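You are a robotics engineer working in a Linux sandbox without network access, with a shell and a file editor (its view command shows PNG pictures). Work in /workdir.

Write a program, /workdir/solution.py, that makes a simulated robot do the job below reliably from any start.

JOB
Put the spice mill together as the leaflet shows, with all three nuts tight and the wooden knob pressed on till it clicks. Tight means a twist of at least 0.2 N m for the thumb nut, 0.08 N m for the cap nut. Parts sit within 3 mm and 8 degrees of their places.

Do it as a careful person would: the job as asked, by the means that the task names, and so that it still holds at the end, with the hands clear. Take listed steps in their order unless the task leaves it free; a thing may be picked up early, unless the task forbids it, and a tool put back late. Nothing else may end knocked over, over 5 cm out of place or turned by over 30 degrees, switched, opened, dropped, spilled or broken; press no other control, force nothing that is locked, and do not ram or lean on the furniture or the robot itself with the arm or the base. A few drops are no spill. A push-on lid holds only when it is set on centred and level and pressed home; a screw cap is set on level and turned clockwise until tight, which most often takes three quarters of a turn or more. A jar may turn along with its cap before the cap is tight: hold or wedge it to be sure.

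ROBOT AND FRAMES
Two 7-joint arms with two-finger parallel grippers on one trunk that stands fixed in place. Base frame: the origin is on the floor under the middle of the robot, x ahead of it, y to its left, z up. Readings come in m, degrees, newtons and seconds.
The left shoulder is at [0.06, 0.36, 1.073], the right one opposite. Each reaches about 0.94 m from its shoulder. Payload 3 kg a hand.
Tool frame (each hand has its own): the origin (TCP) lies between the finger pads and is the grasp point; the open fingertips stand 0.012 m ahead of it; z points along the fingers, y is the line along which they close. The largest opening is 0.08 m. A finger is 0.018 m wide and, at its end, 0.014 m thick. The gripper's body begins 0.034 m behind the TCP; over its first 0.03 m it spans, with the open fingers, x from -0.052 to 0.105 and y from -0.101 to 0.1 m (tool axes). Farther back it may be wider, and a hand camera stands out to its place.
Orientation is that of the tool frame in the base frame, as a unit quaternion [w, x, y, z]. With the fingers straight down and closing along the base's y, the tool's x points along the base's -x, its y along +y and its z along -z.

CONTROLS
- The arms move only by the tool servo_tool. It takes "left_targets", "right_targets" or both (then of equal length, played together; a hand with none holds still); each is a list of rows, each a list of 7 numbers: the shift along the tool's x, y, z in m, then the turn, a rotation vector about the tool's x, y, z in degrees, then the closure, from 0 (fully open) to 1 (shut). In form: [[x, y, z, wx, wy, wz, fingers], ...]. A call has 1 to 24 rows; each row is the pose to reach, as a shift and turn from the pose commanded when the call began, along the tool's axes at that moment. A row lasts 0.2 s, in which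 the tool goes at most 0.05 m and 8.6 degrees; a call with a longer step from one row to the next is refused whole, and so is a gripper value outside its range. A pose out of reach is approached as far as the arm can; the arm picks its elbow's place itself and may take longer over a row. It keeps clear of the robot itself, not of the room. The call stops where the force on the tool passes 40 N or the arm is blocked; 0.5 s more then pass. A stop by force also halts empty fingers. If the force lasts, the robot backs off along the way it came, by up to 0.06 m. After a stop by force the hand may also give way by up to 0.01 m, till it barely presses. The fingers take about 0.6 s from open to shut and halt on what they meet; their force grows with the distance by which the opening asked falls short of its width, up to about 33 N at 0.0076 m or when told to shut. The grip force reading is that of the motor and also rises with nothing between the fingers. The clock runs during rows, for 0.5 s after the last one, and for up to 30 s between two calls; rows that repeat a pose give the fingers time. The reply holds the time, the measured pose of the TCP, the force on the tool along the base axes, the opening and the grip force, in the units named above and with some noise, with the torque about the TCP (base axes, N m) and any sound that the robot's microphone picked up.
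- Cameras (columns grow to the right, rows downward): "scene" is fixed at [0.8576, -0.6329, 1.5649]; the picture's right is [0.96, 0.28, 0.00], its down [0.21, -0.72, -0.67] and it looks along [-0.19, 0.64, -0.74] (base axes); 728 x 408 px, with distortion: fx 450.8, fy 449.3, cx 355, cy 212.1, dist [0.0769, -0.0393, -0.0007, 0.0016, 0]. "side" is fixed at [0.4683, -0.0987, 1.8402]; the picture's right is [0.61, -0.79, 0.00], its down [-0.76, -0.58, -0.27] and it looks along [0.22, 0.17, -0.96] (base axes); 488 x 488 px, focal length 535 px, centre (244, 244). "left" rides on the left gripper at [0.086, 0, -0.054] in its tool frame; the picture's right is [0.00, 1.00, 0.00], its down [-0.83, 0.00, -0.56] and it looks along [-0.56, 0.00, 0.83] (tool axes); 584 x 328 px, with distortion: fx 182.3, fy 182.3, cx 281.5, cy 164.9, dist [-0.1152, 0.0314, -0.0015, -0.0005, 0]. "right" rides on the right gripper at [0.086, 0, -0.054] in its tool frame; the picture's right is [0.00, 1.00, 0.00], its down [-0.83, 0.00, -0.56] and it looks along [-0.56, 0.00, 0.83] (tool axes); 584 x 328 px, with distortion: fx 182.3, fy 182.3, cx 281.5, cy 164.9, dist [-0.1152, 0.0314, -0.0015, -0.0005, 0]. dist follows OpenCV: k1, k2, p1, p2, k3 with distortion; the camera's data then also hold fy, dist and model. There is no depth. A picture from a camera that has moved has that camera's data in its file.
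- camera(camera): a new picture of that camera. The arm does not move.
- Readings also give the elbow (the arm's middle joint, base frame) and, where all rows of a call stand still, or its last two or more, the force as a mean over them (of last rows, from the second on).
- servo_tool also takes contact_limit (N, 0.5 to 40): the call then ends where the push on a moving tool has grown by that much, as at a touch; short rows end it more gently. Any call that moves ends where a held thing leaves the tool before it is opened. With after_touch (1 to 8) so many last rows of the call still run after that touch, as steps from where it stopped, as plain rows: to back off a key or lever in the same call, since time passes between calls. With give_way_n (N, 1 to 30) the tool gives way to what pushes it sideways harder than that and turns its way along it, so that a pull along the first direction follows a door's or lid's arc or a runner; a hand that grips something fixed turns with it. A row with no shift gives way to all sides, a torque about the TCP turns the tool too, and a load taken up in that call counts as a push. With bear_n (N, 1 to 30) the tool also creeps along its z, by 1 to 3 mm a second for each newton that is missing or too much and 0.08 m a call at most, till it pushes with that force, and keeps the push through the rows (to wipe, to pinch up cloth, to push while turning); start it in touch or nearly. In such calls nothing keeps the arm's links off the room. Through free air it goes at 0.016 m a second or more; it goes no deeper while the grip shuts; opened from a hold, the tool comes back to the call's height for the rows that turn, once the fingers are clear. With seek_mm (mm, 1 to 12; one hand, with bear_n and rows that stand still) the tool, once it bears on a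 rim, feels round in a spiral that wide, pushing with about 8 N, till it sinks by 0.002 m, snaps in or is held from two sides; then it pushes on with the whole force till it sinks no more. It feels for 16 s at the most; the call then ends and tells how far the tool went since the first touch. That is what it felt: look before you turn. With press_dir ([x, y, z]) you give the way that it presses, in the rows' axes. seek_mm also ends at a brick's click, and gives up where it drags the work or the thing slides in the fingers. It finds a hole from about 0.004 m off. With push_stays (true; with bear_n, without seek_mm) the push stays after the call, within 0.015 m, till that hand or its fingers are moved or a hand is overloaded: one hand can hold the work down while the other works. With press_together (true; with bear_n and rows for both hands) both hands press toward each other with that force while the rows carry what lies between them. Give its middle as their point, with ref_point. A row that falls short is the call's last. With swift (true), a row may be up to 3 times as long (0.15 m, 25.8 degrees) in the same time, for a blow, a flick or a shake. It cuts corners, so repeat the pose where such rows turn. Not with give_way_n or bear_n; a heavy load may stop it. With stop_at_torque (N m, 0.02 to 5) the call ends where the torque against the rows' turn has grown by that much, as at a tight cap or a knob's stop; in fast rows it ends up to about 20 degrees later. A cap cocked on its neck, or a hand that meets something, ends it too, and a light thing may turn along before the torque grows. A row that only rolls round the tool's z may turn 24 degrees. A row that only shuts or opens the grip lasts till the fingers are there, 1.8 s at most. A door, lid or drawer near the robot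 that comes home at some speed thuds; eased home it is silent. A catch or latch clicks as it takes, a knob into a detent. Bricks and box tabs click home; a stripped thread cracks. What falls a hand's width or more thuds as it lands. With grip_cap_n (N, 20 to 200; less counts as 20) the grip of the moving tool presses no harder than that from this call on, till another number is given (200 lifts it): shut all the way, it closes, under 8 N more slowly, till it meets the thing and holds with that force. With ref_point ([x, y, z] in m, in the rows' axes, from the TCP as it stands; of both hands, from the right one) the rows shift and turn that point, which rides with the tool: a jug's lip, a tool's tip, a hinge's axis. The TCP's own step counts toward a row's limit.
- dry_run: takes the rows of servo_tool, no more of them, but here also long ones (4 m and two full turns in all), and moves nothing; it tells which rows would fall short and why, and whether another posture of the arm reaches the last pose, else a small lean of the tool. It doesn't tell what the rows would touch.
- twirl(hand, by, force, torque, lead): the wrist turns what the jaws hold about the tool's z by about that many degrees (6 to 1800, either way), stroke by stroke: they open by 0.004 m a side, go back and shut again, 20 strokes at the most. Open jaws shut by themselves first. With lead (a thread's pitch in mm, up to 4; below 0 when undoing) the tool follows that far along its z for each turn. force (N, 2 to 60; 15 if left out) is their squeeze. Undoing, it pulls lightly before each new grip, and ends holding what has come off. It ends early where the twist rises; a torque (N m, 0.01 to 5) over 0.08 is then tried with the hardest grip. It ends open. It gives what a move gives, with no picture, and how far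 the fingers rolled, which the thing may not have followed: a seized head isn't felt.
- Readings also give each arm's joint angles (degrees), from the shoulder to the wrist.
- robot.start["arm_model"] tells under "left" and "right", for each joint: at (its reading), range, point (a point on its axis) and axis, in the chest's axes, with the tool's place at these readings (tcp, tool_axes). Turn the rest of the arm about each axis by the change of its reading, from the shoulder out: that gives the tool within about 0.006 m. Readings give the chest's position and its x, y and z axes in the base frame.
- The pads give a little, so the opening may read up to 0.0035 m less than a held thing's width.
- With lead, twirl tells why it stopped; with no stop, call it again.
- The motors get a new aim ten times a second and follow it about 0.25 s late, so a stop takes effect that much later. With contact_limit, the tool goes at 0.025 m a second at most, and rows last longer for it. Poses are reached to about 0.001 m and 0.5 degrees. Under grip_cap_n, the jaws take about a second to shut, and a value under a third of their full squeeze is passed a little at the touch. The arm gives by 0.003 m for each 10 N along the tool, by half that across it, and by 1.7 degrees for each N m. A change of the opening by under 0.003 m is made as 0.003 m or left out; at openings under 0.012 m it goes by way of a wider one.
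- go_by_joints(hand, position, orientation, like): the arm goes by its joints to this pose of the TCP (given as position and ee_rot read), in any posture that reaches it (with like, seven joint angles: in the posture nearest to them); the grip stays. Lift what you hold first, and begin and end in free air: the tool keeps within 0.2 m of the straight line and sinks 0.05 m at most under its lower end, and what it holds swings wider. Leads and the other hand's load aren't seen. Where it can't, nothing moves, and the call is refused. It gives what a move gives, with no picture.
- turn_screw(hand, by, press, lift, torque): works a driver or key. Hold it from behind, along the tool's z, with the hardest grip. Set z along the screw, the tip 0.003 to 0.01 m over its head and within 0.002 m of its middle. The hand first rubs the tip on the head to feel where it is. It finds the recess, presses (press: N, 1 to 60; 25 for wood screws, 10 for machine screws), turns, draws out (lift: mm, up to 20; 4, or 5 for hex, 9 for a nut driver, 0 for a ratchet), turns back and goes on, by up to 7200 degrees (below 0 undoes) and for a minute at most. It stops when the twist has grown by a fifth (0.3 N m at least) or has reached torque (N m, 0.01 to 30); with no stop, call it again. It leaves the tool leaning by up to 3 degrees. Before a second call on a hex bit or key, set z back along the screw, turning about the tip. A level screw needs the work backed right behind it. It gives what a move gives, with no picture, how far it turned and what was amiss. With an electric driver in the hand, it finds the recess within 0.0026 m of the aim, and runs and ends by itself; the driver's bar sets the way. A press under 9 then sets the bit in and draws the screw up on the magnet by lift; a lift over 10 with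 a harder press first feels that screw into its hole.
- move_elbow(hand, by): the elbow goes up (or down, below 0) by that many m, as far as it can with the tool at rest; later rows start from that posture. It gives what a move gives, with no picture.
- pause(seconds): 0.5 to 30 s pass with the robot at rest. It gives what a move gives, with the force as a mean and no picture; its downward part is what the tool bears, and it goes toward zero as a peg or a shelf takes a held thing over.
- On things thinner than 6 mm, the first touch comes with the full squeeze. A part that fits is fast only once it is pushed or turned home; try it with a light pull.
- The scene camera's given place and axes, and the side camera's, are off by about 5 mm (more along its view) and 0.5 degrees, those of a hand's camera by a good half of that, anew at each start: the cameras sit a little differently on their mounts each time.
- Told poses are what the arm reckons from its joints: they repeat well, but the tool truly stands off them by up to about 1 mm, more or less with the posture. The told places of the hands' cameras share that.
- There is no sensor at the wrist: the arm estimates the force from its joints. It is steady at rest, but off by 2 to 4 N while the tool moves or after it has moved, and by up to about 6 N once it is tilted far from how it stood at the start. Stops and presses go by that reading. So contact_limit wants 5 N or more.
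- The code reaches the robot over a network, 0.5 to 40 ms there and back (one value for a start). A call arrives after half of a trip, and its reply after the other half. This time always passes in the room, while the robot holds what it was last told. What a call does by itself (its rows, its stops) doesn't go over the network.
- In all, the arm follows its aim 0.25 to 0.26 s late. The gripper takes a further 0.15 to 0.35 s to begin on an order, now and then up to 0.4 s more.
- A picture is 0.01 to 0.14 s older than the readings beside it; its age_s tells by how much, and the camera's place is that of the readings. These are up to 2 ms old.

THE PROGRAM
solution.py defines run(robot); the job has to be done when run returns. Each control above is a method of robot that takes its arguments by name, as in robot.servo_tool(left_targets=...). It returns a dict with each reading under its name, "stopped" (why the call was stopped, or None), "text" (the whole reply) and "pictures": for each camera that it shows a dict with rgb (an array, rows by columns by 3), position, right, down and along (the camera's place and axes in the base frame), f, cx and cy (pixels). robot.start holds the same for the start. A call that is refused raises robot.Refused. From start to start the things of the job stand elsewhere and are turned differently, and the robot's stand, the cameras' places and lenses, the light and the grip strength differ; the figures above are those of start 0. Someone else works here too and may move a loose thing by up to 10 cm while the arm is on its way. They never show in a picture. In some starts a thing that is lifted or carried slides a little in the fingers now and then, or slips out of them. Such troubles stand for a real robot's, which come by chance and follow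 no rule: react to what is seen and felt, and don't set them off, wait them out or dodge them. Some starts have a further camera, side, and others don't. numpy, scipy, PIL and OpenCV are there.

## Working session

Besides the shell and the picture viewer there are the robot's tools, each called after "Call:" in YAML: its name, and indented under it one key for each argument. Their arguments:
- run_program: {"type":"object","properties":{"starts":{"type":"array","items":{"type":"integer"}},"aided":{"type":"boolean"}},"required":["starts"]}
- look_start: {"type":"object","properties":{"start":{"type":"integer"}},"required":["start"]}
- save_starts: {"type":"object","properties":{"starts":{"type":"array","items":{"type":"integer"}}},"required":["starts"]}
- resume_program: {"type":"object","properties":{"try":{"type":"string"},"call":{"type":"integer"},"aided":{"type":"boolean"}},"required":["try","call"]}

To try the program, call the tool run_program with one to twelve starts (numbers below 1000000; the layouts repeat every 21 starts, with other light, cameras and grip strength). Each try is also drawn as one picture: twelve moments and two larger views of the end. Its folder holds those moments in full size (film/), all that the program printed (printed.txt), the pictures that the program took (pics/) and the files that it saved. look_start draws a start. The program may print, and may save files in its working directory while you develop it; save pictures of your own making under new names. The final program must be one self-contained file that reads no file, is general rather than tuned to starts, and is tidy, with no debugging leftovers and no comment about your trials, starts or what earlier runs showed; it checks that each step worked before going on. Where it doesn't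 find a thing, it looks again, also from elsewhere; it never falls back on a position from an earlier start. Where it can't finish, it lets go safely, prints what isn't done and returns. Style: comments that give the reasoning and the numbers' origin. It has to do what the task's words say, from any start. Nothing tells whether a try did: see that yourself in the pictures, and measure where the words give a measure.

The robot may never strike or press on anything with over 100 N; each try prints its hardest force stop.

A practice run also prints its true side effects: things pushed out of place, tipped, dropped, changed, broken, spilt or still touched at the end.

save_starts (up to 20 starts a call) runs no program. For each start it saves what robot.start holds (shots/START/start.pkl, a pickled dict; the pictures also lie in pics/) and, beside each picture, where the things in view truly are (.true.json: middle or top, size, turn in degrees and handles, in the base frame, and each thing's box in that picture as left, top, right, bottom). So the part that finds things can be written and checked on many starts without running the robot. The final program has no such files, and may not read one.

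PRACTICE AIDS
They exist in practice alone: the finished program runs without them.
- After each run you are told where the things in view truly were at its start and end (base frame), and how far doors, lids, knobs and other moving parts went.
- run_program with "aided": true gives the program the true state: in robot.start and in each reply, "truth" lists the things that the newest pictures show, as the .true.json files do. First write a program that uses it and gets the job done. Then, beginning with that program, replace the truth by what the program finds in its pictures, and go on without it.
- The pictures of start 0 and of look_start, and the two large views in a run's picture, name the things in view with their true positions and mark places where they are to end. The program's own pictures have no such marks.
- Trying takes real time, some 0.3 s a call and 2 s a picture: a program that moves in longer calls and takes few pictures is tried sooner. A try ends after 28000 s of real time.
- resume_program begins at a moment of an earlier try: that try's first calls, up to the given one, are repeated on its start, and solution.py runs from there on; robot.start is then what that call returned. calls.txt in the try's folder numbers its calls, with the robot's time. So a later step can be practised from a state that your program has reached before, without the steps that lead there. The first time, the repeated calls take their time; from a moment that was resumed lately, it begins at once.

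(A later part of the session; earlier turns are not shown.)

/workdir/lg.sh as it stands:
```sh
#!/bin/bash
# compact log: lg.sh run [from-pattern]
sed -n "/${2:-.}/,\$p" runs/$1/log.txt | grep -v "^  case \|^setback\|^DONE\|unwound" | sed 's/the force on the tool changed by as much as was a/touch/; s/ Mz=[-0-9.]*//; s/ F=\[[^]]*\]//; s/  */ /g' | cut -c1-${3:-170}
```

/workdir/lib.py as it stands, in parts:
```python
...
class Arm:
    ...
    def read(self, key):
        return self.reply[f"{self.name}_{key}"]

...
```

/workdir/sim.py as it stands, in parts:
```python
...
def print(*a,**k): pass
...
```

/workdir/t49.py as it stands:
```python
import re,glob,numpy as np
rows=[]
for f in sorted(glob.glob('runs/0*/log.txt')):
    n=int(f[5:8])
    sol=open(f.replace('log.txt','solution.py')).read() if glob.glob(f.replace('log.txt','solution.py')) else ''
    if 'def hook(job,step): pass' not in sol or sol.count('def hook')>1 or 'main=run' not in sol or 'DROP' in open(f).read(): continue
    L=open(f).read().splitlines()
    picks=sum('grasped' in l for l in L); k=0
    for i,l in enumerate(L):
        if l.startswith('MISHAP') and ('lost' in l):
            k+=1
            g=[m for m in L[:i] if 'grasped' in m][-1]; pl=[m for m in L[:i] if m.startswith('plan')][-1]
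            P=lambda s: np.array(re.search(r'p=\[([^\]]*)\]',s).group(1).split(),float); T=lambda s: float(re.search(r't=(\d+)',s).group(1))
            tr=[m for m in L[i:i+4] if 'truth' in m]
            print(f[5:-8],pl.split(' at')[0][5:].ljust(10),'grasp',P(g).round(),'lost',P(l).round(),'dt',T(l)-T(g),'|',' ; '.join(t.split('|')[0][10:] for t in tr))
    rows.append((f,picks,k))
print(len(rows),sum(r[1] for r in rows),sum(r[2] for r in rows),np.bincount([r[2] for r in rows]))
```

```bash
cd /workdir && python3 - <<'E'
import glob,re
for f in sorted(glob.glob('runs/0*/log.txt')):
    s=int(re.search(r'start(\d+)',f).group(1))
    L=open(f).read().splitlines()
    P=[l for l in L if l.startswith('plan knob')]
    if s%21==9 and P:
        print(f,len(P),P[0][:120], sum('held thing left' in l for l in L))
E
python3 t49.py | tail -60 | cut -c1-170
```

```text
runs/025_start9/log.txt 1 plan knob at [ 578. -151.  740.] yaw -100.0 lean 0.0: left cost 0.1 tilt 35 wind -30->-20 goal [770.1 -14.5 922. ] yaw - 0
runs/031_start9/log.txt 1 plan knob at [ 579.3 -152.   740. ] yaw 0.0 lean 0.0: left cost 0.1 tilt 35->35 wind -30->-18 goal [773.9 -14.2 917. ] y 0
runs/041_start156/log.txt 1 plan knob at [ 578.1 -151.   740. ] yaw 0.0 lean 0.0: left cost 0.6 tilt 35->35 wind -10->1 goal [770.7 -15.5 917. ] yaw 0
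runs/043_start177/log.txt 1 plan knob at [ 577.1 -152.8  740. ] yaw 0.0 lean 0.0: left cost 0.6 tilt 35->35 wind -10->-9 goal [770.8 -16.4 917. ] ya 0
runs/044_start219/log.txt 1 plan knob at [ 578.1 -151.8  740. ] yaw 0.0 lean 0.0: left cost 0.5 tilt 35->35 wind -10->-9 goal [771.9 -15.4 917. ] ya 0
runs/045_start303/log.txt 5 plan knob at [ 579.3 -151.5  740. ] yaw 0.0 lean 0.0: left cost 0.5 tilt 35->35 wind -10->-9 goal [772.7 -12.6 917. ] ya 0
runs/048_start1017/log.txt 1 plan knob at [ 578.4 -150.5  740. ] yaw 0.0 lean 0.0: left cost 0.5 tilt 35->35 wind -10->-8 goal [772.7 -14.5 917. ] ya 0
runs/050_start324/log.txt 2 plan knob at [ 578.7 -152.   740. ] yaw 0.0 lean 0.0: left cost 0.5 tilt 35->35 wind -10->-9 goal [772.  -15.9 917. ] ya 2
031_start4 ring       grasp [635. 339. 766.] lost [717. 139. 987.] dt 6.0 | ring [662. 222. 738.] tilt 78 
031_start4 ring       grasp [666. 216. 765.] lost [665. 217. 832.] dt 3.0 | ring [669. 217. 740.] tilt 90 
031_start4 hopper     grasp [903. 267. 779.] lost [902. 267. 897.] dt 4.0 | hopper [914. 268. 740.] tilt 0 
031_start4 crank      grasp [678. -99. 757.] lost [678. -99. 882.] dt 3.0 | crank [701.8 -59.6 740. ] tilt 0 
033_start21 hopper     grasp [911. 377. 779.] lost [844. 270. 999.] dt 5.0 | hopper [666. 479. 739.] tilt 145 
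033_start24 cone       grasp [733. 313. 761.] lost [738. 311. 804.] dt 231.0 | cone [744. 313. 760.] tilt 12 
033_start40 ring       grasp [686. 314. 766.] lost [687. 314. 860.] dt 3.0 | ring [605. 293. 740.] tilt 180 
033_start41 cone       grasp [646. 157. 761.] lost [646. 156. 866.] dt 3.0 | cone [651. 160. 740.] tilt 0 
033_start41 ring       grasp [632. 374. 766.] lost [633. 374. 789.] dt 1.0 | ring [638. 381. 740.] tilt 0 
033_start41 bush       grasp [ 692. -104.  766.] lost [ 693. -104.  791.] dt 1.0 | bush [ 695. -103.  740.] tilt 0 
034_start49 bush       grasp [783. -60. 767.] lost [758. -51. 822.] dt 4.0 | bush [776. -55. 739.] tilt 17 
034_start49 bridge     grasp [ 826. -130.  757.] lost [628. 212. 882.] dt 8.0 | bridge [631. 241. 740.] tilt 2 
034_start49 crank      grasp [608.  35. 756.] lost [608.  36. 868.] dt 4.0 | crank [607.4  59.4 740. ] tilt 0 
034_start56 thumb nut  grasp [ 728. -143.  759.] lost [ 729. -142.  784.] dt 1.0 | thumb nut [ 723. -145.  740.] tilt 0  ; second thumb nut [ 723. -145.  740.] tilt 0 
034_start57 ring       grasp [680. 345. 766.] lost [678. 346. 964.] dt 4.0 | ring [680. 330. 740.] tilt 1 
034_start59 bridge     grasp [ 838. -153.  757.] lost [ 839. -153.  782.] dt 1.0 | bridge [ 839. -126.  740.] tilt 0 
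035_start64 thumb nut  grasp [ 719. -202.  758.] lost [ 720. -202.  989.] dt 4.0 | thumb nut [ 683. -225.  740.] tilt 179  ; second thumb nut [ 683. -225.  740.] tilt 180
035_start67 ring       grasp [636. 338. 766.] lost [636. 338. 874.] dt 3.0 | ring [597. 321. 740.] tilt 0 
035_start67 bush       grasp [690. 174. 767.] lost [690. 175. 792.] dt 2.0 | bush [685. 124. 740.] tilt 179 
035_start68 crank      grasp [588. -27. 757.] lost [587. -27. 811.] dt 2.0 | crank [571.8 -18.9 740. ] tilt 0 
035_start68 cone       grasp [781. 335. 761.] lost [781. 334. 996.] dt 5.0 | cone [788. 337. 744.] tilt 0 
035_start74 shaft      grasp [856. 184. 848.] lost [ 788.   61. 1023.] dt 5.0 | shaft [803.  96. 823.] tilt 7 
035_start79 bridge     grasp [618. 177. 757.] lost [618. 177. 865.] dt 3.0 | bridge [644. 176. 740.] tilt 0 
039_start129 cone       grasp [734. 311. 761.] lost [734. 311. 939.] dt 4.0 | cone [755. 185. 740.] tilt 0 
039_start129 bush       grasp [830. -62. 766.] lost [ 830.  -63. 1000.] dt 4.0 | bush [ 798. -110.  740.] tilt 169 
039_start137 crank      grasp [643. -22. 756.] lost [642. -22. 779.] dt 1.0 | crank [643.1 -21.8 740. ] tilt 0 
040_start129 cone       grasp [733. 311. 762.] lost [736.  74. 853.] dt 32.0 | cone [753.  63. 818.] tilt 47 
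040_start129 ring       grasp [620. 344. 767.] lost [ 654.  267. 1001.] dt 7.0 | ring [648. 288. 753.] tilt 0 
040_start153 bridge     grasp [ 828. -133.  756.] lost [ 829. -134.  862.] dt 4.0 | bridge [ 834. -119.  740.] tilt 0 
041_start159 ring       grasp [683. 319. 766.] lost [ 710.  232. 1000.] dt 6.0 | ring [665. 295. 742.] tilt 2 
041_start159 bush       grasp [874. -36. 766.] lost [874. -36. 886.] dt 3.0 | bush [912.  -4. 740.] tilt 173 
041_start165 crank      grasp [597. -44. 757.] lost [598. -45. 848.] dt 3.0 | crank [590.9 -41.8 740. ] tilt 0 
041_start166 hopper     grasp [932. 293. 779.] lost [933. 293. 991.] dt 4.0 | hopper [866. 225. 740.] tilt 156 
042_start159 cone       grasp [699. 233. 761.] lost [699. 233. 857.] dt 3.0 | cone [632. 251. 740.] tilt 180 
042_start159 cone       grasp [617. 259. 757.] lost [616. 258. 826.] dt 3.0 | cone [566. 282. 740.] tilt 2 
042_start159 second thumb nut grasp [ 798. -293.  759.] lost [ 798. -294.  784.] dt 2.0 | thumb nut [750. 145. 896.] tilt 0  ; second thumb nut [ 790. -300.  740.] tilt 0
042_start159 knob       grasp [ 627. -162.  773.] lost [671. -74. 926.] dt 6.0 | knob [673. -74. 740.] tilt 0 
042_start170 spacer     grasp [ 674. -168.  757.] lost [ 691. -127.  812.] dt 5.0 | spacer [ 687. -138.  740.] tilt 0 
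042_start171 hopper     grasp [812. 410. 779.] lost [774. 362. 834.] dt 4.0 | hopper [841. 372. 740.] tilt 0 
042_start171 second thumb nut grasp [ 740. -210.  760.] lost [ 739. -210.  814.] dt 3.0 | thumb nut [755. 119. 896.] tilt 0  ; second thumb nut [ 799. -179.  740.] tilt 1
042_start173 crank      grasp [588. -27. 756.] lost [588. -27. 782.] dt 1.0 | crank [587.4 -27.5 740. ] tilt 0 
042_start173 crank      grasp [640. -69. 757.] lost [640. -69. 946.] dt 4.0 | crank [644.   51.2 735. ] tilt 93 
042_start176 cone       grasp [766. 353. 760.] lost [766. 353. 831.] dt 4.0 | cone [773. 345. 740.] tilt 0 
043_start182 second thumb nut grasp [ 797. -233.  759.] lost [ 737. -180.  815.] dt 5.0 | thumb nut [ 735. -179.  740.] tilt 0  ; second thumb nut [740.  99. 896.] tilt 0
043_start182 second thumb nut grasp [ 734. -179.  759.] lost [ 734. -178.  784.] dt 2.0 | thumb nut [ 735. -179.  740.] tilt 0  ; second thumb nut [740.  99. 896.] tilt 0
043_start183 bush       grasp [ 764. -109.  766.] lost [ 764. -101. 1002.] dt 5.0 | bush [775. -97. 733.] tilt 44 
043_start184 hopper     grasp [878. 357. 779.] lost [ 761.  198. 1013.] dt 8.0 | hopper [617. 184. 721.] tilt 48 
044_start194 ring       grasp [688. 356. 766.] lost [ 714.  193. 1001.] dt 8.0 | ring [650. 240. 737.] tilt 20 
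044_start194 bridge     grasp [615. 173. 757.] lost [615. 173. 906.] dt 4.0 | bridge [610. 184. 740.] tilt 180 
044_start197 spacer     grasp [740. -92. 757.] lost [740. -93. 990.] dt 4.0 | spacer [745. -89. 740.] tilt 0 
044_start229 thumb nut  grasp [ 713. -108.  759.] lost [ 713. -108.  784.] dt 1.0 | thumb nut [ 712. -109.  740.] tilt 0  ; second thumb nut [ 765. -266.  740.] tilt 0 
044_start229 second thumb nut grasp [ 764. -265.  759.] lost [ 760. -147.  815.] dt 5.0 | thumb nut [732. 133. 896.] tilt 0  ; second thumb nut [ 768. -175.  752.] tilt 0
048_start1014 thumb nut  grasp [ 857. -308.  759.] lost [ 857. -308.  814.] dt 3.0 | thumb nut [ 792. -202.  740.] tilt 0  ; second thumb nut [ 858. -308.  740.] tilt 2 
050_start318 thumb nut  grasp [ 742. -212.  759.] lost [ 741. -212.  814.] dt 4.0 | thumb nut [629. 161. 740.] tilt 0  ; second thumb nut [ 736. -164.  740.] tilt 180 
050_start318 thumb nut  grasp [ 757. -178.  756.] lost [ 756. -177.  811.] dt 2.0 | thumb nut [629. 161. 740.] tilt 0  ; second thumb nut [ 757. -176.  740.] tilt 180 
050_start318 thumb nut  grasp [ 706. -231.  757.] lost [ 705. -230.  781.] dt 2.0 | thumb nut [629. 161. 740.] tilt 0  ; second thumb nut [ 728. -234.  733.] tilt 39 
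050_start318 second thumb nut grasp [629. 164. 759.] lost [629. 164. 884.] dt 4.0 | thumb nut [630. 164. 740.] tilt 0  ; second thumb nut [755. 119. 896.] tilt 0 
050_start324 knob       grasp [ 579. -151.  774.] lost [ 665. -126.  829.] dt 5.0 | knob [ 623. -138.  740.] tilt 0 
050_start324 knob       grasp [ 623. -138.  773.] lost [ 772.  -15. 1007.] dt 9.0 | knob [ 440. -116.  497.] tilt 137 
131 1631 59 [96 19 11  2  3]
```

```bash
cd /workdir && ./lg.sh 050_start318 "DONE.*bush" 190 | grep -v "confirm\|unwind\|found case\|found holder" | sed -n 1,150p
```

```text
 truth bush [744. 70. 880.] tilt 0 | in case [ -0.3 1. 140. ] -63
plan thumb nut at [ 741.4 -211.9 740. ] yaw 0.0 lean 0.0: right cost 1.4 tilt 25->25 wind -40->25 goal [756.7 118. 896. ] yaw 65.2 lean 0.0 t=471
 grasped t=484 p=[ 741.6 -211.8 759. ] w=25.8 g=22.7 26.8
MISHAP Mishap('the right arm was held up on its way, or lost its load') ['t=488 p=[ 741.4 -212. 814. ] w=0.0 g=17.7 the held thing left the tool; the commanded pose ']
 truth thumb nut [629. 161. 740.] tilt 0 | in case [ -58.4 -133.7 0. ] 70
 truth second thumb nut [ 736. -164. 740.] tilt 180 | in case [227.8 53.8 0. ] -105
#121 survey t=523 cpu=64 {'second thumb nut': (736, -164, 740, 180)}
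 found crank 0.80 [673.8 -77.8 740. ] yaw -74.4 lean 0.0[err 1.4 -0d tilt 0]
 found spacer 0.91 [782.7 -83.6 740. ] yaw 0.0 lean 0.0[err 1.0 0d tilt 0]
 found second thumb nut 0.81 [628.8 161.3 740. ] yaw 69.9 lean 0.0[err 0.3 0d tilt 0]
 found knob 0.85 [ 607.1 -109.7 740. ] yaw 0.0 lean 0.0[err 1.3 0d tilt 0]
 found cap nut 0.93 [ 783.4 -297.1 740. ] yaw 0.0 lean 0.0[err 0.4 0d tilt 0]
 #131 examined thumb nut 0.83 [ 736.4 -164.8 755. ] yaw 180.0 lean 180.0[err [ 0.4 -0.8 0.5] tilt 180]
 found thumb nut 0.37 [ 736.4 -164.8 755. ] yaw 180.0 lean 180.0[err 0.9 0d tilt 180]
plan thumb nut at [ 736.4 -164.8 755. ] yaw 180.0 lean 180.0: None
plan thumb nut at [ 736.4 -164.8 755. ] yaw 180.0 lean 180.0: right cost 41.8 tilt 35->30 wind -15->-60 goal [ 769.1 -192.1 758.5] yaw 152.4 lean 115.0 t=545
 grasped t=567 p=[ 735.9 -165. 756.3] w=25.8 g=22.6 26.8
 #141 examined thumb nut 0.80 [ 753.6 -167.8 755. ] yaw 180.0 lean 180.0[err [0.6 0.2 0.5] tilt 180]
plan thumb nut at [ 753.6 -167.8 755. ] yaw 180.0 lean 180.0: None
plan thumb nut at [ 753.6 -167.8 755. ] yaw 180.0 lean 180.0: right cost 42.2 tilt 35->30 wind -45->-60 goal [ 769.1 -192.1 758.5] yaw -172.9 lean 115.0 t=590
 grasped t=611 p=[ 753. -167.3 756.6] w=25.9 g=23.0 26.8
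 #150 examined thumb nut 0.82 [ 757.5 -177. 755. ] yaw 180.0 lean 180.0[err [0.5 0. 0.5] tilt 180]
plan thumb nut at [ 757.5 -177. 755. ] yaw 180.0 lean 180.0: None
plan thumb nut at [ 757.5 -177. 755. ] yaw 180.0 lean 180.0: right cost 42.3 tilt 35->30 wind -60->-60 goal [ 769.1 -192.1 758.5] yaw -163.7 lean 115.0 t=633
 grasped t=655 p=[ 757. -177.6 756.5] w=25.9 g=22.8 26.8
MISHAP Mishap('the right arm was held up on its way, or lost its load') ['t=657 p=[ 756.4 -177. 811.3] w=0.0 g=18.1 the held thing left the tool; the commanded pose ']
 truth thumb nut [629. 161. 740.] tilt 0 | in case [ -58.4 -133.7 0. ] 70
 truth second thumb nut [ 757. -176. 740.] tilt 180 | in case [234. 77.2 0. ] -157
#160 survey t=694 cpu=87 {'second thumb nut': (757, -176, 740, 180)}
 found crank 0.74 [673.9 -77.7 740. ] yaw -74.5 lean 0.0[err 1.5 -1d tilt 0]
 found spacer 0.93 [782.8 -83.7 740. ] yaw 0.0 lean 0.0[err 1.0 0d tilt 0]
 found second thumb nut 0.70 [628.2 161.4 740. ] yaw 69.9 lean 0.0[err 0.9 0d tilt 0]
 found knob 0.83 [ 606.6 -109.5 740. ] yaw 0.0 lean 0.0[err 0.8 0d tilt 0]
 found cap nut 0.91 [ 783.3 -297.3 740. ] yaw 0.0 lean 0.0[err 0.4 0d tilt 0]
 #170 examined thumb nut 0.79 [ 758.1 -175.7 755. ] yaw 180.0 lean 180.0[err [1.1 0.3 0.5] tilt 180]
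 found thumb nut 0.39 [ 758.1 -175.7 755. ] yaw 180.0 lean 180.0[err 1.1 0d tilt 180]
plan thumb nut at [ 758.1 -175.7 755. ] yaw 180.0 lean 180.0: None
plan thumb nut at [ 758.1 -175.7 755. ] yaw 180.0 lean 180.0: right cost 42.3 tilt 35->30 wind -60->-60 goal [ 769.1 -192.1 758.5] yaw -163.7 lean 115.0 t=717
 grasped t=738 p=[ 757.8 -175.5 756.5] w=25.9 g=23.5 26.8
 #180 examined thumb nut 0.76 [ 759.8 -174.7 755. ] yaw 180.0 lean 180.0[err [ 0.8 -0.7 0.5] tilt 180]
plan thumb nut at [ 759.8 -174.7 755. ] yaw 180.0 lean 180.0: None
plan thumb nut at [ 759.8 -174.7 755. ] yaw 180.0 lean 180.0: right cost 42.3 tilt 35->30 wind -60->-60 goal [ 769.1 -192.1 758.5] yaw -163.7 lean 115.0 t=759
 grasped t=782 p=[ 758.3 -175.3 756.3] w=25.8 g=23.4 26.8
 #189 examined thumb nut 0.76 [ 758.9 -169.7 755. ] yaw 180.0 lean 180.0[err [0.9 0.3 0.5] tilt 180]
plan thumb nut at [ 758.9 -169.7 755. ] yaw 180.0 lean 180.0: None
plan thumb nut at [ 758.9 -169.7 755. ] yaw 180.0 lean 180.0: right cost 42.3 tilt 35->30 wind -60->-60 goal [ 769.1 -192.1 758.5] yaw -163.7 lean 115.0 t=802
 grasped t=825 p=[ 758.4 -170.2 756.2] w=25.9 g=23.1 26.8
 #198 examined thumb nut 0.77 [ 758.9 -172.1 755. ] yaw 180.0 lean 180.0[err [ 0.9 -0.1 0.5] tilt 180]
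plan thumb nut at [ 758.9 -172.1 755. ] yaw 180.0 lean 180.0: None
plan thumb nut at [ 758.9 -172.1 755. ] yaw 180.0 lean 180.0: right cost 42.3 tilt 35->30 wind -60->-60 goal [ 769.1 -192.1 758.5] yaw -163.7 lean 115.0 t=848
 grasped t=870 p=[ 759.3 -172.7 756.5] w=26.2 g=22.9 26.8
 #207 examined thumb nut 0.75 [ 757.9 -159.5 755. ] yaw 180.0 lean 180.0[err [ 0.9 -0.5 0.5] tilt 180]
plan thumb nut at [ 757.9 -159.5 755. ] yaw 180.0 lean 180.0: None
plan thumb nut at [ 757.9 -159.5 755. ] yaw 180.0 lean 180.0: right cost 43.3 tilt 35->30 wind -60->-90 goal [ 750. -223.2 758.5] yaw 166.3 lean 115.0 t=892
 grasped t=916 p=[ 757.4 -159.4 756.4] w=26.2 g=23.1 26.8
 #216 examined thumb nut 0.80 [ 755.6 -196.7 755. ] yaw 180.0 lean 180.0[err [0.6 0.3 0.5] tilt 180]
plan thumb nut at [ 755.6 -196.7 755. ] yaw 180.0 lean 180.0: None
plan thumb nut at [ 755.6 -196.7 755. ] yaw 180.0 lean 180.0: right cost 42.7 tilt 35->30 wind -75->-60 goal [ 769.1 -207.1 758.5] yaw -156.5 lean 115.0 t=940
 grasped t=963 p=[ 755.7 -197.2 756.4] w=25.9 g=23.2 26.8
 #225 examined thumb nut 0.78 [ 759.7 -193.5 755. ] yaw 180.0 lean 180.0[err [ 0.7 -0.5 0.5] tilt 180]
plan thumb nut at [ 759.7 -193.5 755. ] yaw 180.0 lean 180.0: None
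plan thumb nut at [ 759.7 -193.5 755. ] yaw 180.0 lean 180.0: right cost 50.2 tilt 15->52 wind -0->-270 goal [ 720. -238.3 759.5] yaw -90.0 lean 113.0 t=985
 grasped t=1010 p=[ 755.1 -193.6 755. ] w=26.2 g=23.0 26.8
 #234 examined thumb nut 0.77 [ 719.5 -210. 755. ] yaw 180.0 lean 180.0[err [0.5 0. 0.5] tilt 180]
plan thumb nut at [ 719.5 -210. 755. ] yaw 180.0 lean 180.0: None
plan thumb nut at [ 719.5 -210. 755. ] yaw 180.0 lean 180.0: right cost 41.6 tilt 35->30 wind -30->-30 goal [ 727.1 -234.1 758.5] yaw -156.2 lean 115.0 t=1046
 grasped t=1068 p=[ 719. -209.7 757.3] w=25.8 g=22.7 26.8
 #243 examined thumb nut 0.78 [ 713.4 -222.2 755. ] yaw 180.0 lean 180.0[err [ 0.4 -0.2 0.5] tilt 180]
plan thumb nut at [ 713.4 -222.2 755. ] yaw 180.0 lean 180.0: None
plan thumb nut at [ 713.4 -222.2 755. ] yaw 180.0 lean 180.0: right cost 41.6 tilt 35->30 wind -30->-30 goal [ 727.1 -234.1 758.5] yaw -156.2 lean 115.0 t=1088
 grasped t=1111 p=[ 712.8 -222.2 756.8] w=25.6 g=22.6 26.8
 #252 examined thumb nut 0.78 [ 711. -223.7 755. ] yaw 180.0 lean 180.0[err [1. 0.3 0.5] tilt 180]
plan thumb nut at [ 711. -223.7 755. ] yaw 180.0 lean 180.0: None
plan thumb nut at [ 711. -223.7 755. ] yaw 180.0 lean 180.0: right cost 41.7 tilt 35->30 wind -30->0 goal [ 713.2 -230. 758.5] yaw -126.2 lean 115.0 t=1131
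 grasped t=1151 p=[ 710.8 -223.6 756.5] w=25.6 g=22.8 26.8
 #261 examined thumb nut 0.80 [ 693.3 -230.2 755. ] yaw 180.0 lean 180.0[err [ 0.3 -0.2 0.5] tilt 180]
plan thumb nut at [ 693.3 -230.2 755. ] yaw 180.0 lean 180.0: None
plan thumb nut at [ 693.3 -230.2 755. ] yaw 180.0 lean 180.0: right cost 41.7 tilt 35->30 wind -30->0 goal [ 713.2 -230. 758.5] yaw -126.2 lean 115.0 t=1171
 grasped t=1193 p=[ 692.9 -230. 756.3] w=25.6 g=23.4 26.8
 #270 examined thumb nut 0.78 [ 693.7 -230.6 755. ] yaw 180.0 lean 180.0[err [ 0.7 -0.6 0.5] tilt 180]
plan thumb nut at [ 693.7 -230.6 755. ] yaw 180.0 lean 180.0: None
plan thumb nut at [ 693.7 -230.6 755. ] yaw 180.0 lean 180.0: right cost 41.7 tilt 35->30 wind -30->0 goal [ 713.2 -230. 758.5] yaw -126.2 lean 115.0 t=1214
 grasped t=1236 p=[ 693.1 -230.2 756.6] w=25.6 g=23.2 26.8
 #279 examined thumb nut 0.79 [ 693.9 -229.1 755. ] yaw 180.0 lean 180.0[err [ 0.9 -0.1 0.5] tilt 180]
MISHAP Mishap('the thumb nut could not be taken') ['t=1257 p=[ 714.6 -267.4 834.3] w=80.0 g=0.2 ']
#281 survey t=1291 cpu=172 {'second thumb nut': (693, -229, 740, 180)}
 found crank 0.78 [673.9 -77.5 740. ] yaw -74.4 lean 0.0[err 1.5 -0d tilt 0]
 found spacer 0.90 [782.6 -83.4 740. ] yaw 0.0 lean 0.0[err 0.7 0d tilt 0]
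 found thumb nut 0.72 [ 694. -229.3 755. ] yaw 180.0 lean 180.0[err 1.1 0d tilt 180]
 found second thumb nut 0.76 [628.8 161. 740. ] yaw 69.9 lean 0.0[err 0.2 0d tilt 0]
 found knob 0.82 [ 607. -109.6 740. ] yaw 0.0 lean 0.0[err 1.2 0d tilt 0]
 found cap nut 0.91 [ 783.5 -297.3 740. ] yaw 0.0 lean 0.0[err 0.6 0d tilt 0]
 #294 examined thumb nut 0.80 [ 693.8 -229.5 755. ] yaw 180.0 lean 180.0[err [ 0.8 -0.5 0.5] tilt 180]
 found thumb nut 0.47 [ 693.8 -229.5 755. ] yaw 180.0 lean 180.0[err 1.0 0d tilt 180]
plan thumb nut at [ 693.8 -229.5 755. ] yaw 180.0 lean 180.0: None
plan thumb nut at [ 693.8 -229.5 755. ] yaw 180.0 lean 180.0: right cost 41.7 tilt 35->30 wind -30->0 goal [ 713.2 -230. 758.5] yaw -126.2 lean 115.0 t=1320
 grasped t=1343 p=[ 692.8 -228.4 756.7] w=25.6 g=23.1 26.8
 #304 examined thumb nut 0.78 [ 692.7 -230.7 755. ] yaw 180.0 lean 180.0[err [0.7 0.3 0.5] tilt 180]
plan thumb nut at [ 692.7 -230.7 755. ] yaw 180.0 lean 180.0: None
plan thumb nut at [ 692.7 -230.7 755. ] yaw 180.0 lean 180.0: right cost 41.7 tilt 35->30 wind -30->0 goal [ 713.2 -230. 758.5] yaw -126.2 lean 115.0 t=1364
 grasped t=1386 p=[ 692.7 -230.6 757.1] w=25.6 g=23.0 26.8
 #313 examined thumb nut 0.78 [ 694.3 -230.2 755. ] yaw 180.0 lean 180.0[err [ 1.3 -0.2 0.5] tilt 180]
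plan thumb nut at [ 694.3 -230.2 755. ] yaw 180.0 lean 180.0: None
plan thumb nut at [ 694.3 -230.2 755. ] yaw 180.0 lean 180.0: right cost 41.7 tilt 35->30 wind -30->0 goal [ 713.2 -230. 758.5] yaw -126.2 lean 115.0 t=1407
 grasped t=1429 p=[ 693.5 -229.9 756.3] w=25.8 g=22.8 26.8
 #322 examined thumb nut 0.79 [ 690. -227. 755.] yaw 180.0 lean 180.0[err [1. 0. 0.5] tilt 180]
plan thumb nut at [ 690. -227. 755.] yaw 180.0 lean 180.0: None
plan thumb nut at [ 690. -227. 755.] yaw 180.0 lean 180.0: right cost 41.6 tilt 50->30 wind -30->0 goal [ 713.9 -230. 755.8] yaw -106.7 lean 100.0 t=1451
 grasped t=1472 p=[ 687.5 -225.8 755.8] w=25.6 g=23.7 26.8
 #335 examined thumb nut 0.76 [ 716.6 -229.5 753.4] yaw -179.9 lean 90.0[err [ 0.1 -0.6 0.4] tilt 93]
plan thumb nut at [ 716.6 -229.5 753.4] yaw -179.9 lean 90.0: None
plan thumb nut at [ 716.6 -229.5 753.4] yaw -179.9 lean 90.0: right cost 20.2 tilt 30->52 wind -180->-30 goal [ 808.9 -169.4 744.3] yaw -30.0 lean 8.0 t=1507
 grasped t=1530 p=[ 705.7 -230.6 757.2] w=25.8 g=23.0 26.8
MISHAP Mishap('the thumb nut was held up or lost') ['t=1532 p=[ 705.1 -230.2 781.4] w=0.0 g=16.6 the held thing left the tool; the commanded pose ']
 truth thumb nut [629. 161. 740.] tilt 0 | in case [ -58.4 -133.7 0. ] 70
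 truth second thumb nut [ 728. -234. 733.] tilt 39 | in case [297.5 64.2 -7. ] -44
#347 survey t=1575 cpu=209 {'second thumb nut': (728, -234, 733, 39)}
 found crank 0.81 [674. -77.7 740. ] yaw -74.6 lean 0.0[err 1.6 -1d tilt 0]
 found spacer 0.90 [782.8 -83.7 740. ] yaw 0.0 lean 0.0[err 1.0 0d tilt 0]
 found second thumb nut 0.82 [628.7 161.1 740. ] yaw 69.9 lean 0.0[err 0.3 0d tilt 0]
 found knob 0.84 [ 607. -109.6 740. ] yaw 0.0 lean 0.0[err 1.2 0d tilt 0]
 found cap nut 0.93 [ 783.4 -297.1 740. ] yaw 0.0 lean 0.0[err 0.5 0d tilt 0]
 #355 examined thumb nut 0.71 [ 730.4 -235.3 740. ] yaw 0.0 lean 0.0[err [ 2.4 -1.3 -2.5] tilt 39]
 found thumb nut 0.37 [ 730.4 -235.3 740. ] yaw 0.0 lean 0.0[err 2.7 0d tilt 39]
plan thumb nut at [ 730.4 -235.3 740. ] yaw 0.0 lean 0.0: right cost 1.0 tilt 35->35 wind -20->-15 goal [755.6 118.8 896. ] yaw 5.3 lean 0.0 t=1589
 grasped t=1608 p=[ 732. -236.6 758.7] w=26.9 g=23.2 26.8
 #364 sight thumb nut moved [-1.9 0.5 0. ] 0.0 q 0.52 | slid [-1.7 0.4 0.8] q 0.50 w=26.7
 insert t=1625 p=[758.6 117.9 918.8] w=26.7 g=22.7 touch thumb nut 10.11 [0. 0. 0.] 0
 insert t=1628 p=[759.7 118.6 918.6] w=26.7 g=23.3 touch thumb nut 9.91 [0.78 0.45 0. ] 0
 insert t=1633 p=[759. 119.2 918.6] w=26.7 g=22.9 touch thumb nut 9.91 [0. 0.9 0. ] 0
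 insert t=1638 p=[757.7 118.6 918.5] w=26.7 g=23.4 touch thumb nut 9.81 [-0.78 0.45 0. ] 0
 insert t=1644 p=[757.7 117.8 918.5] w=26.7 g=23.4 touch thumb nut 9.81 [-0.78 -0.45 0. ] 0
 insert t=1649 p=[758.8 117.1 918.7] w=26.7 g=22.3 touch thumb nut 10.01 [-0. -0.9 0. ] 0
 insert t=1654 p=[759.5 117.7 918.7] w=26.7 g=22.7 touch thumb nut 10.01 [ 0.78 -0.45 0. ] 0
 insert t=1659 p=[760.1 119.1 918.1] w=26.6 g=22.5 touch thumb nut 9.41 [1.56 0.9 0. ] 0
 insert t=1664 p=[759.8 119.5 918.3] w=26.7 g=23.0 touch thumb nut 9.61 [0.9 1.56 0. ] 0
 insert t=1669 p=[758.6 119.2 918.3] w=26.7 g=23.2 touch thumb nut 9.61 [0. 1.8 0. ] 0
 insert t=1673 p=[757.2 119.9 916.8] w=26.7 g=23.4 touch thumb nut 8.11 [-0.9 1.56 0. ] 0
 #378 inspect thumb nut high 1.8 lean 0 q 0.25
MISHAP Mishap('the thumb nut is not down on its place') ['t=1679 p=[620.3 54.6 957.4] w=32.6 g=0.0 ']
#380 survey t=1714 cpu=218 {'second thumb nut': (652, 162, 735, 120)}
 found crank 0.75 [674. -77.8 740. ] yaw -74.5 lean 0.0[err 1.6 -0d tilt 0]
 found spacer 0.93 [782.9 -83.7 740. ] yaw 0.0 lean 0.0[err 1.2 0d tilt 0]
 found second thumb nut 0.68 [628.8 161.5 740. ] yaw 69.9 lean 0.0[err 0.6 0d tilt 0]
 found knob 0.83 [ 606.6 -109.5 740. ] yaw 0.0 lean 0.0[err 0.7 0d tilt 0]
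 found cap nut 0.90 [ 783.1 -297.4 740. ] yaw 0.0 lean 0.0[err 0.4 0d tilt 0]
 #388 examined thumb nut 0.62 [660.3 162.9 753.4] yaw 178.5 lean 90.0[err [ 0.8 1.1 -1.6] tilt 120]
 found thumb nut 0.45 [660.3 162.9 753.4] yaw 178.5 lean 90.0[err 8.3 0d tilt 120]
plan thumb nut at [660.3 162.9 753.4] yaw 178.5 lean 90.0: None
plan thumb nut at [660.3 162.9 753.4] yaw 178.5 lean 90.0: right cost 16.4 tilt 50->30 wind -1->-150 goal [658.6 234.2 743.6] yaw 30.0 lean 10.0 t=1725
```

```bash
cd /workdir && cat src/e_plan.py
```

```text
class Hold:
    """A way to hold a part: the tool's pose in the part's axes, the part's width there, and the turns
    about the part's own axis at which the same hold can be taken. cost ranks it among the others."""

    def __init__(self, tool, width, turns, cost):
        self.tool, self.width, self.turns, self.cost = tool, width, turns, cost


ALL_ROUND = range(0, 360, 10)


def pinches(width, point, tilts, turns=ALL_ROUND, toward=0, cost=0.0):
    """Holds with upright pads and the TCP at point. The first tilt is the best."""
    return [Hold(Pose(point, pointing(toward, tilt)), width, turns, cost + abs(tilt - tilts[0]) / 15) for tilt in tilts]


class Part:
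    """One thing on the table. period is the turn after which it looks the same (10 stands for round) and seat
    its place in the case's axes. Counted from that place upward, it begins to go over the shaft or a stud
    at entry, can last catch on something at ledge, and is let go at short. girths tell where it can be pinched
    when it has fallen over: a point, the line of the pinch (None: across its axis) and the width there."""

    def __init__(self, name, shape, material, period, seat=None, entry=0, ledge=0, short=0, holds=(), girths=()):
        self.name, self.shape, self.material, self.period = name, shape, material, period
        self.seat = None if seat is None else Pose(seat)
        self.entry, self.ledge, self.short = entry, ledge, short
        self.holds, self.spare_holds, self.girths = holds, (), girths
        self.long, self.reversible = shape in (SHAFT, BRIDGE, CRANK), shape in (RING, BRIDGE, SPACER)  # reversible: the same either way up
        self.pose, self.taken_from, self.turned = None, None, 0.0
        self.seated, self.astray = False, False  # astray: it may have fallen over

    @property
    def tipped(self):
        return self.pose.lean > 12

    @cached_property
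    def rests(self):
        return [rest for rest in rests(self.shape, self.period) if rest.lean < 170 or not self.reversible]

    @cached_property
    def props(self):
        """How it may come to lie on its neighbours: if it is long, with one end raised, or level on a nut or on the holder."""
        sloping = [self.rests[0].turned(Y, slope) for slope in (-22, -14, -7, 7, 14, 22) if self.long]
        return [*(pose.shifted(-Z * pose(self.shape.points)[:, 2].min()) for pose in sloping), *(self.rests[0].shifted(Z * up) for up in (13, 23))]


def make_parts():
    """All things, the large and plainly coloured ones first: in this order they are looked for."""
    # At a tilt of 35 degrees the hand's camera looks straight down, past the held part onto its seat.
    # A tilted fingertip's lowest corner lies 15 mm under the TCP; the heights keep it 1.5 mm or more over the table
    # and over what lies round the seat. Cone and ring go 80 mm down the shaft, which passes the palm at 42 degrees.
    tilts, along_bar = (35, 45, 25, 15), (10, 0, 20, 30, 40, -10, -20)
    # The hopper is wider than the jaws, so they take its wall, which leans by 21 degrees, at the rim.
    rim = [Hold(Pose([-38.5, 0, 38.9], turn(Y, -21) @ pointing(side, 38)), 4.0, ALL_ROUND, 0) for side in (-90, 90)]
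    bar = [hold for x in (-28, 0, 28) for hold in pinches(26, (x, 0, 16.7), along_bar, (0, 180))]
    # The crank's hub turns in the fingers until it lies flat on them, at 30 degrees to its arm.
    hub = pinches(23.4, (0, 0, 16.7), along_bar, (-30, 30, 150, 210)) + pinches(25.5, (0, 0, 16.7), along_bar, (0, 180), cost=3)

    def girths(level, width, height):
        return [((0, 0, level), None, width), ((0, 0, height / 2), Z, height)]

    def thumb_nut(name, stud):
        return Part(name, NUT, "brass", 10, (stud, 0, 150), 10, 10, 6, pinches(26.8, (0, 0, 19), (*tilts, 0)), girths(10, 26.8, 15))

    parts = [Part("case", CASE, "dark wood", 360), Part("leaflet", LEAFLET, None, 360),
             Part("hopper", HOPPER, "brass", 10, (0, 0, 97), 95, 8, 0, rim, [((0, 0, 5), None, 60)]),
             Part("holder", HOLDER, "pale wood", 90),
             Part("shaft", SHAFT, "rod", 10, (0, 0, 60.5), 20, 20, 0, pinches(9.4, (0, 0, 100), tilts),
                  [((0, 0, level), None, 9.4) for level in (98, 62, 8)]),
             Part("drawer", DRAWER, "pale wood", 360, (0, -52, 14), 0, 0, 0, pinches(59, (0, -4.5, 30), (45, 35), [0], 90),
                  [((0, 41, 14), X, 52), ((0, 12, 24), X, 52), ((0, 81.5, 30), Y, 3.5)]),
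             Part("bridge", BRIDGE, "iron", 180, (0, 0, 140), 52, 20, 0, bar),
             Part("crank", CRANK, "red", 360, (0, 0, 172), 20, 9, 0, hub, [((85, 0, 22), X, 5.5)]),
             Part("spacer", SPACER, "blue", 10, (0, 0, 160), 32, 11, 0, pinches(27.8, (0, 0, 17), tilts), girths(6, 27.8, 12)),
             Part("ring", RING, "steel", 60, (0, 0, 84), 108, 9, 0, pinches(44.6, (0, -6, 26), (42, 50), range(0, 360, 60), 90), girths(10.6, 48, 21.3)),
             Part("bush", BUSH, "bronze", 10, (0, 0, 140), 52, 10, 0, pinches(23.4, (0, 0, 26.5), tilts), [*girths(15, 23.4, 20), ((0, 0, 4), None, 15.5)]),
             thumb_nut("thumb nut", STUDS[0]), thumb_nut("second thumb nut", STUDS[1]),
             # The crank's far end gives by 10 mm under a light push, so the knob goes below its seat.
             Part("knob", KNOB, "pale wood", 10, (85, 0, 182), 16, 5, -5, pinches(25.8, (0, 0, 33), tilts), girths(26, 25.8, 34)),
             Part("cap nut", CAP, "iron", 10, (0, 0, 182), 10, 10, 6, pinches(26.2, (0, 0, 19), (*tilts, 0)), girths(8, 26.2, 21)),
             # Held low on its taper, the cone is let go on the shaft's hexagon and slides the rest of the way.
             Part("cone", CONE, "steel", 60, (0, 0, 84), 108, 17, 6, pinches(25.5, (-6, 0, 21), (42, 50), range(0, 360, 5)), girths(9, 26, 24))]
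    parts = {part.name: part for part in parts}
    parts["crank"].spare_holds = [hold for toward in range(0, 360, 30) for hold in pinches(5.9, (85, 0, 27), (35, 45), [0], toward)]
    parts["drawer"].spare_holds = [hold for toward in (90, 270) for y in (25, 70) for hold in pinches(52, (0, y, 31), (20, 0, 40), [0], toward)]
    return parts


def fallen_holds(part, pose):
    """The holds on a part that has fallen over and lies at pose. The pad's middle is at a girth or, near the table, its lowest corner."""
    holds, axis, walls = [], pose.R[:, 2], pose(part.shape.walls)
    for point, line, width in part.girths if pose.lean > 12 else ():
        if line is not None:
            lines = [pose.R @ line] * int(abs(pose.R[2] @ line) < 0.4)
        else:
            lines = [np.cross(Z, axis)] if flat(axis) > 0.5 else [heading(angle) for angle in range(0, 180, 15)]
        # Beyond these tilts the camera or the housing opposite it meets the table.
        for across, side, tilt in itertools.product(lines, (-90, 90), (-30, -15, 0, 20, 35, 50)):
            R, corner = pointing(bearing(across) + side, tilt), np.array([-9 * np.sign(tilt), 0, 12])
            inward = np.array([0, 0, 4]) - corner
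            on_pad = corner + inward * min(1, (pose(point)[2] - TABLE - 1.5) / (R @ inward)[2])
            tool = Pose(pose(point) - R @ on_pad, R)
            # The pads must not overlap a shoulder that is wider than the girth.
            x, y, z = abs(tool.inverse()(walls) - Z * 1.5).T
            if not ((x < 9) & (z < 10.5) & (y > width / 2 + 2) & (y < opening_for(width) / 2)).any():
                holds.append(Hold(pose.inverse() @ tool, width, [0], 0))
    return holds


def on_edge(point, R):
    """The tool's pose with axes R that has the lowest edge of the tilted fingertips at point."""
    return Pose(point - R @ [-9, 0, 12], R)


def hand_boxes(opening):
    """The hand as boxes (lowest and highest corner) in the tool's axes; the fingertips come first."""
    half = opening / 2
    fingers = [((-x, half, z0), (x, half + y, z1)) for x, y, z0, z1 in
               ((9, 14, -9, 12), (9.5, 17.5, -14, -9), (10, 21.5, -19, -14), (11, 26, -36, -19))]
    boxes = [box for low, high in fingers for box in ((low, high), ((low[0], -high[1], low[2]), (high[0], -low[1], high[2])))]
    return np.array(boxes + [((-17, -101, -70), (17, 101, -34)), ((-32, -103, -110), (32, 103, -70)),  # palm
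                             ((-53, -35, -95), (-17, 35, -44)),  # the housing opposite the camera
                             ((17, -16, -80), (80, 16, -65)), ((78, -14, -80), (106, 14, -46)),  # camera
                             ((-50, -50, -260), (50, 50, -110))], float)  # wrist


def hand_points(tool, opening):
    """Points at most 5 mm apart in as much of the hand as is low enough to meet a part on the table."""
    grids = [np.meshgrid(*(np.linspace(a, b, int((b - a) / 5) + 2) for a, b in zip(*box))) for box in hand_boxes(opening)]
    points = tool(np.vstack([np.stack(grid, -1).reshape(-1, 3) for grid in grids]))
    return points[points[:, 2] < TABLE + 50]


def gap(pose, boxes, cloud, within=25.0):
    """The least distance, up to within, between boxes that stand at pose and the points of cloud."""
    points = pose.inverse()(cloud)
    points = points[((points > boxes[:, 0].min(0) - within) & (points < boxes[:, 1].max(0) + within)).all(1)]
    for low, high in boxes if len(points) else ():
        outside = np.maximum(np.maximum(low - points, points - high), 0)
        within = min(within, float(np.sqrt(np.einsum("ij,ij->i", outside, outside).min())))
    return within


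def wrist_of(arm, tool):
    back = arm.shoulder - tool.p
    return tool.p - tool.R[:, 2] * 207 + 88 * unit(back - tool.R[:, 2] * (back @ tool.R[:, 2]))


def wrist_gap(arm, tool, cloud):
    """The wrist's joints fill a ball of 75 mm, and the forearm joins them from the side, up to 125 mm from its middle."""
    wrist = wrist_of(arm, tool)
    side = 70 * unit(np.cross(wrist - arm.shoulder, Z))
    return min(float(np.linalg.norm(cloud - middle, axis=1).min(initial=500.0)) - radius
               for middle, radius in ((wrist, 75), (wrist + side, 55), (wrist - side, 55)))


def headroom(tool, boxes):
    """How far the lowest corner of boxes, which stand at tool, is over the table."""
    return tool(np.stack([np.where(corner, boxes[:, 1], boxes[:, 0]) for corner in itertools.product((0, 1), repeat=3)]))[..., 2].min() - TABLE


def room(arm, tool, opening, cloud, way=Z):
    """The least gap between the hand and the points of cloud or the table, as it comes to tool from along way."""
    boxes = hand_boxes(opening)
    cloud = cloud[np.hypot(*(cloud - tool.p)[:, :2].T) < 330]
    gaps = [gap(tool.shifted(way * lift), boxes, cloud, 10) for lift in (0, 8, 20, 40, 70, 110)]
    # The fingertips are meant to come within 1.5 mm of the table.
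    tips = np.inf if headroom(tool, boxes[:8]) > 0.5 else 0
    return min(tips, headroom(tool, boxes[8:]), wrist_gap(arm, tool, cloud), *gaps)


def wrist_bend(arm, tool):
    """Roughly the sixth joint's angle with the elbow up, from the upper arm's 327 mm and the forearm's 393 mm."""
    out = heading(bearing(tool.p - arm.shoulder))
    wrist = wrist_of(arm, tool) - arm.shoulder
    span = np.linalg.norm(wrist)
    inner = np.arccos(np.clip((393 ** 2 + span ** 2 - 327 ** 2) / (2 * 393 * span), -1, 1))
    return 78 + np.degrees(np.arcsin(wrist[2] / span) - inner - np.arctan2(tool.R[:, 2] @ out, -tool.R[2, 2]))


def strain(arm, tool):
    """How ill a pose suits the arm; infinite where it is out of reach, near the wrist's dead zone or too far from upright."""
    length = max(stretch(arm.shoulder, tool.shifted(Z * lift)) for lift in (0, 60))
    twist = (arm.winding(tool) - bearing(tool.p - arm.shoulder)) * arm.side
    if length > 714 or not -35 < twist < 290 or tool.lean < 118 or abs(tool.R[2, 1]) > 0.5:
        return np.inf
    # The sixth joint ends at -33 degrees. At 0 the wrist is straight, and may flip over and wind up to its stops;
    # fingers that point down, or to the arm's own side, keep it bent.
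    bend = wrist_bend(arm, tool)
    aside = np.degrees(np.arcsin(tool.R[:, 2] @ heading(bearing(tool.p - arm.shoulder) + 90 * arm.side)))
    risk = max(18 - max(bend, aside), 0) / 8 + max(-18 - bend, 0) / 6
    return max(length - 690, 0) / 10 + abs(twist - 15) / 60 + risk + arm.stalls * (2 * risk + 2)


def effort(arm, tool, opening, cloud, way=Z, wanted=7.0):
    """The cost of bringing the hand to tool: its strain, and each millimetre of room that is lacking."""
    cost = strain(arm, tool)
    if cost < np.inf:
        free = room(arm, tool, opening, cloud, way)
        cost += max(wanted - free, 0) if free > 1.2 else np.inf
    return cost


class Plan:
    """One move of a part: the arm, the tool's pose in the part's axes, the jaws' width and where the part goes."""

    def __init__(self, cost, arm, grip, width, goal):
        self.cost, self.arm, self.grip, self.width, self.goal = cost, arm, grip, width, goal


def opening_for(width):
    return min(80.0, width + 16)


def approach(pose, tool):
    """The way back from a grip on a part at pose. Fingers come straight down to what stands, and along their own line to what has fallen."""
    return -tool.R[:, 2] if pose.lean > 12 else Z


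def grips(arms, part, pose, cloud, holds):
    """The holds that can be taken on part at pose, as {(arm, hold): {turn: cost}}."""
    def cost(arm, hold, angle):
        tool, opening = pose @ Pose.upright((0, 0, 0), angle) @ hold.tool, opening_for(hold.width)
        way = approach(pose, tool)
        total = effort(arm, tool, opening, cloud, way)
        if way is not Z and total < np.inf:
            own = pose(part.shape.walls)
            if room(arm, tool, opening, own, way) < 1.2 or effort(arm, tool.shifted(way * 48), opening, np.vstack([cloud, own])) == np.inf:
                return np.inf
        return total

    holds = [hold for hold in holds if gap(hold.tool, hand_boxes(0)[8:], part.shape.walls) > 3]
    found = {(arm, hold): {angle: cost(arm, hold, angle) for angle in hold.turns} for arm in arms for hold in holds}
    found = {key: {angle: cost for angle, cost in costs.items() if cost < np.inf} for key, costs in found.items()}
    return {key: costs for key, costs in found.items() if costs}


def plans(part, takes, goal, cloud, way=Z):
    """The moves that bring part from one of the grips in takes to goal, or to a pose that looks like it; best first."""
    found = []
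    for (arm, hold), costs in takes.items():
        placing = {}
        for (angle, cost), spin in itertools.product(costs.items(), range(0, 360, part.period)):
            total = (angle + spin) % 360
            if total not in placing:
                placing[total] = effort(arm, goal @ Pose.upright((0, 0, 0), total) @ hold.tool, hold.width + 5, cloud, way, 5.0)
            if placing[total] < np.inf:
                found.append((cost + placing[total] + hold.cost, arm, hold, angle, spin))
    found.sort(key=lambda option: option[0])
    return [Plan(cost, arm, Pose.upright((0, 0, 0), angle) @ hold.tool, hold.width, goal.turned(Z, spin))
            for cost, arm, hold, angle, spin in found[:200]]
```

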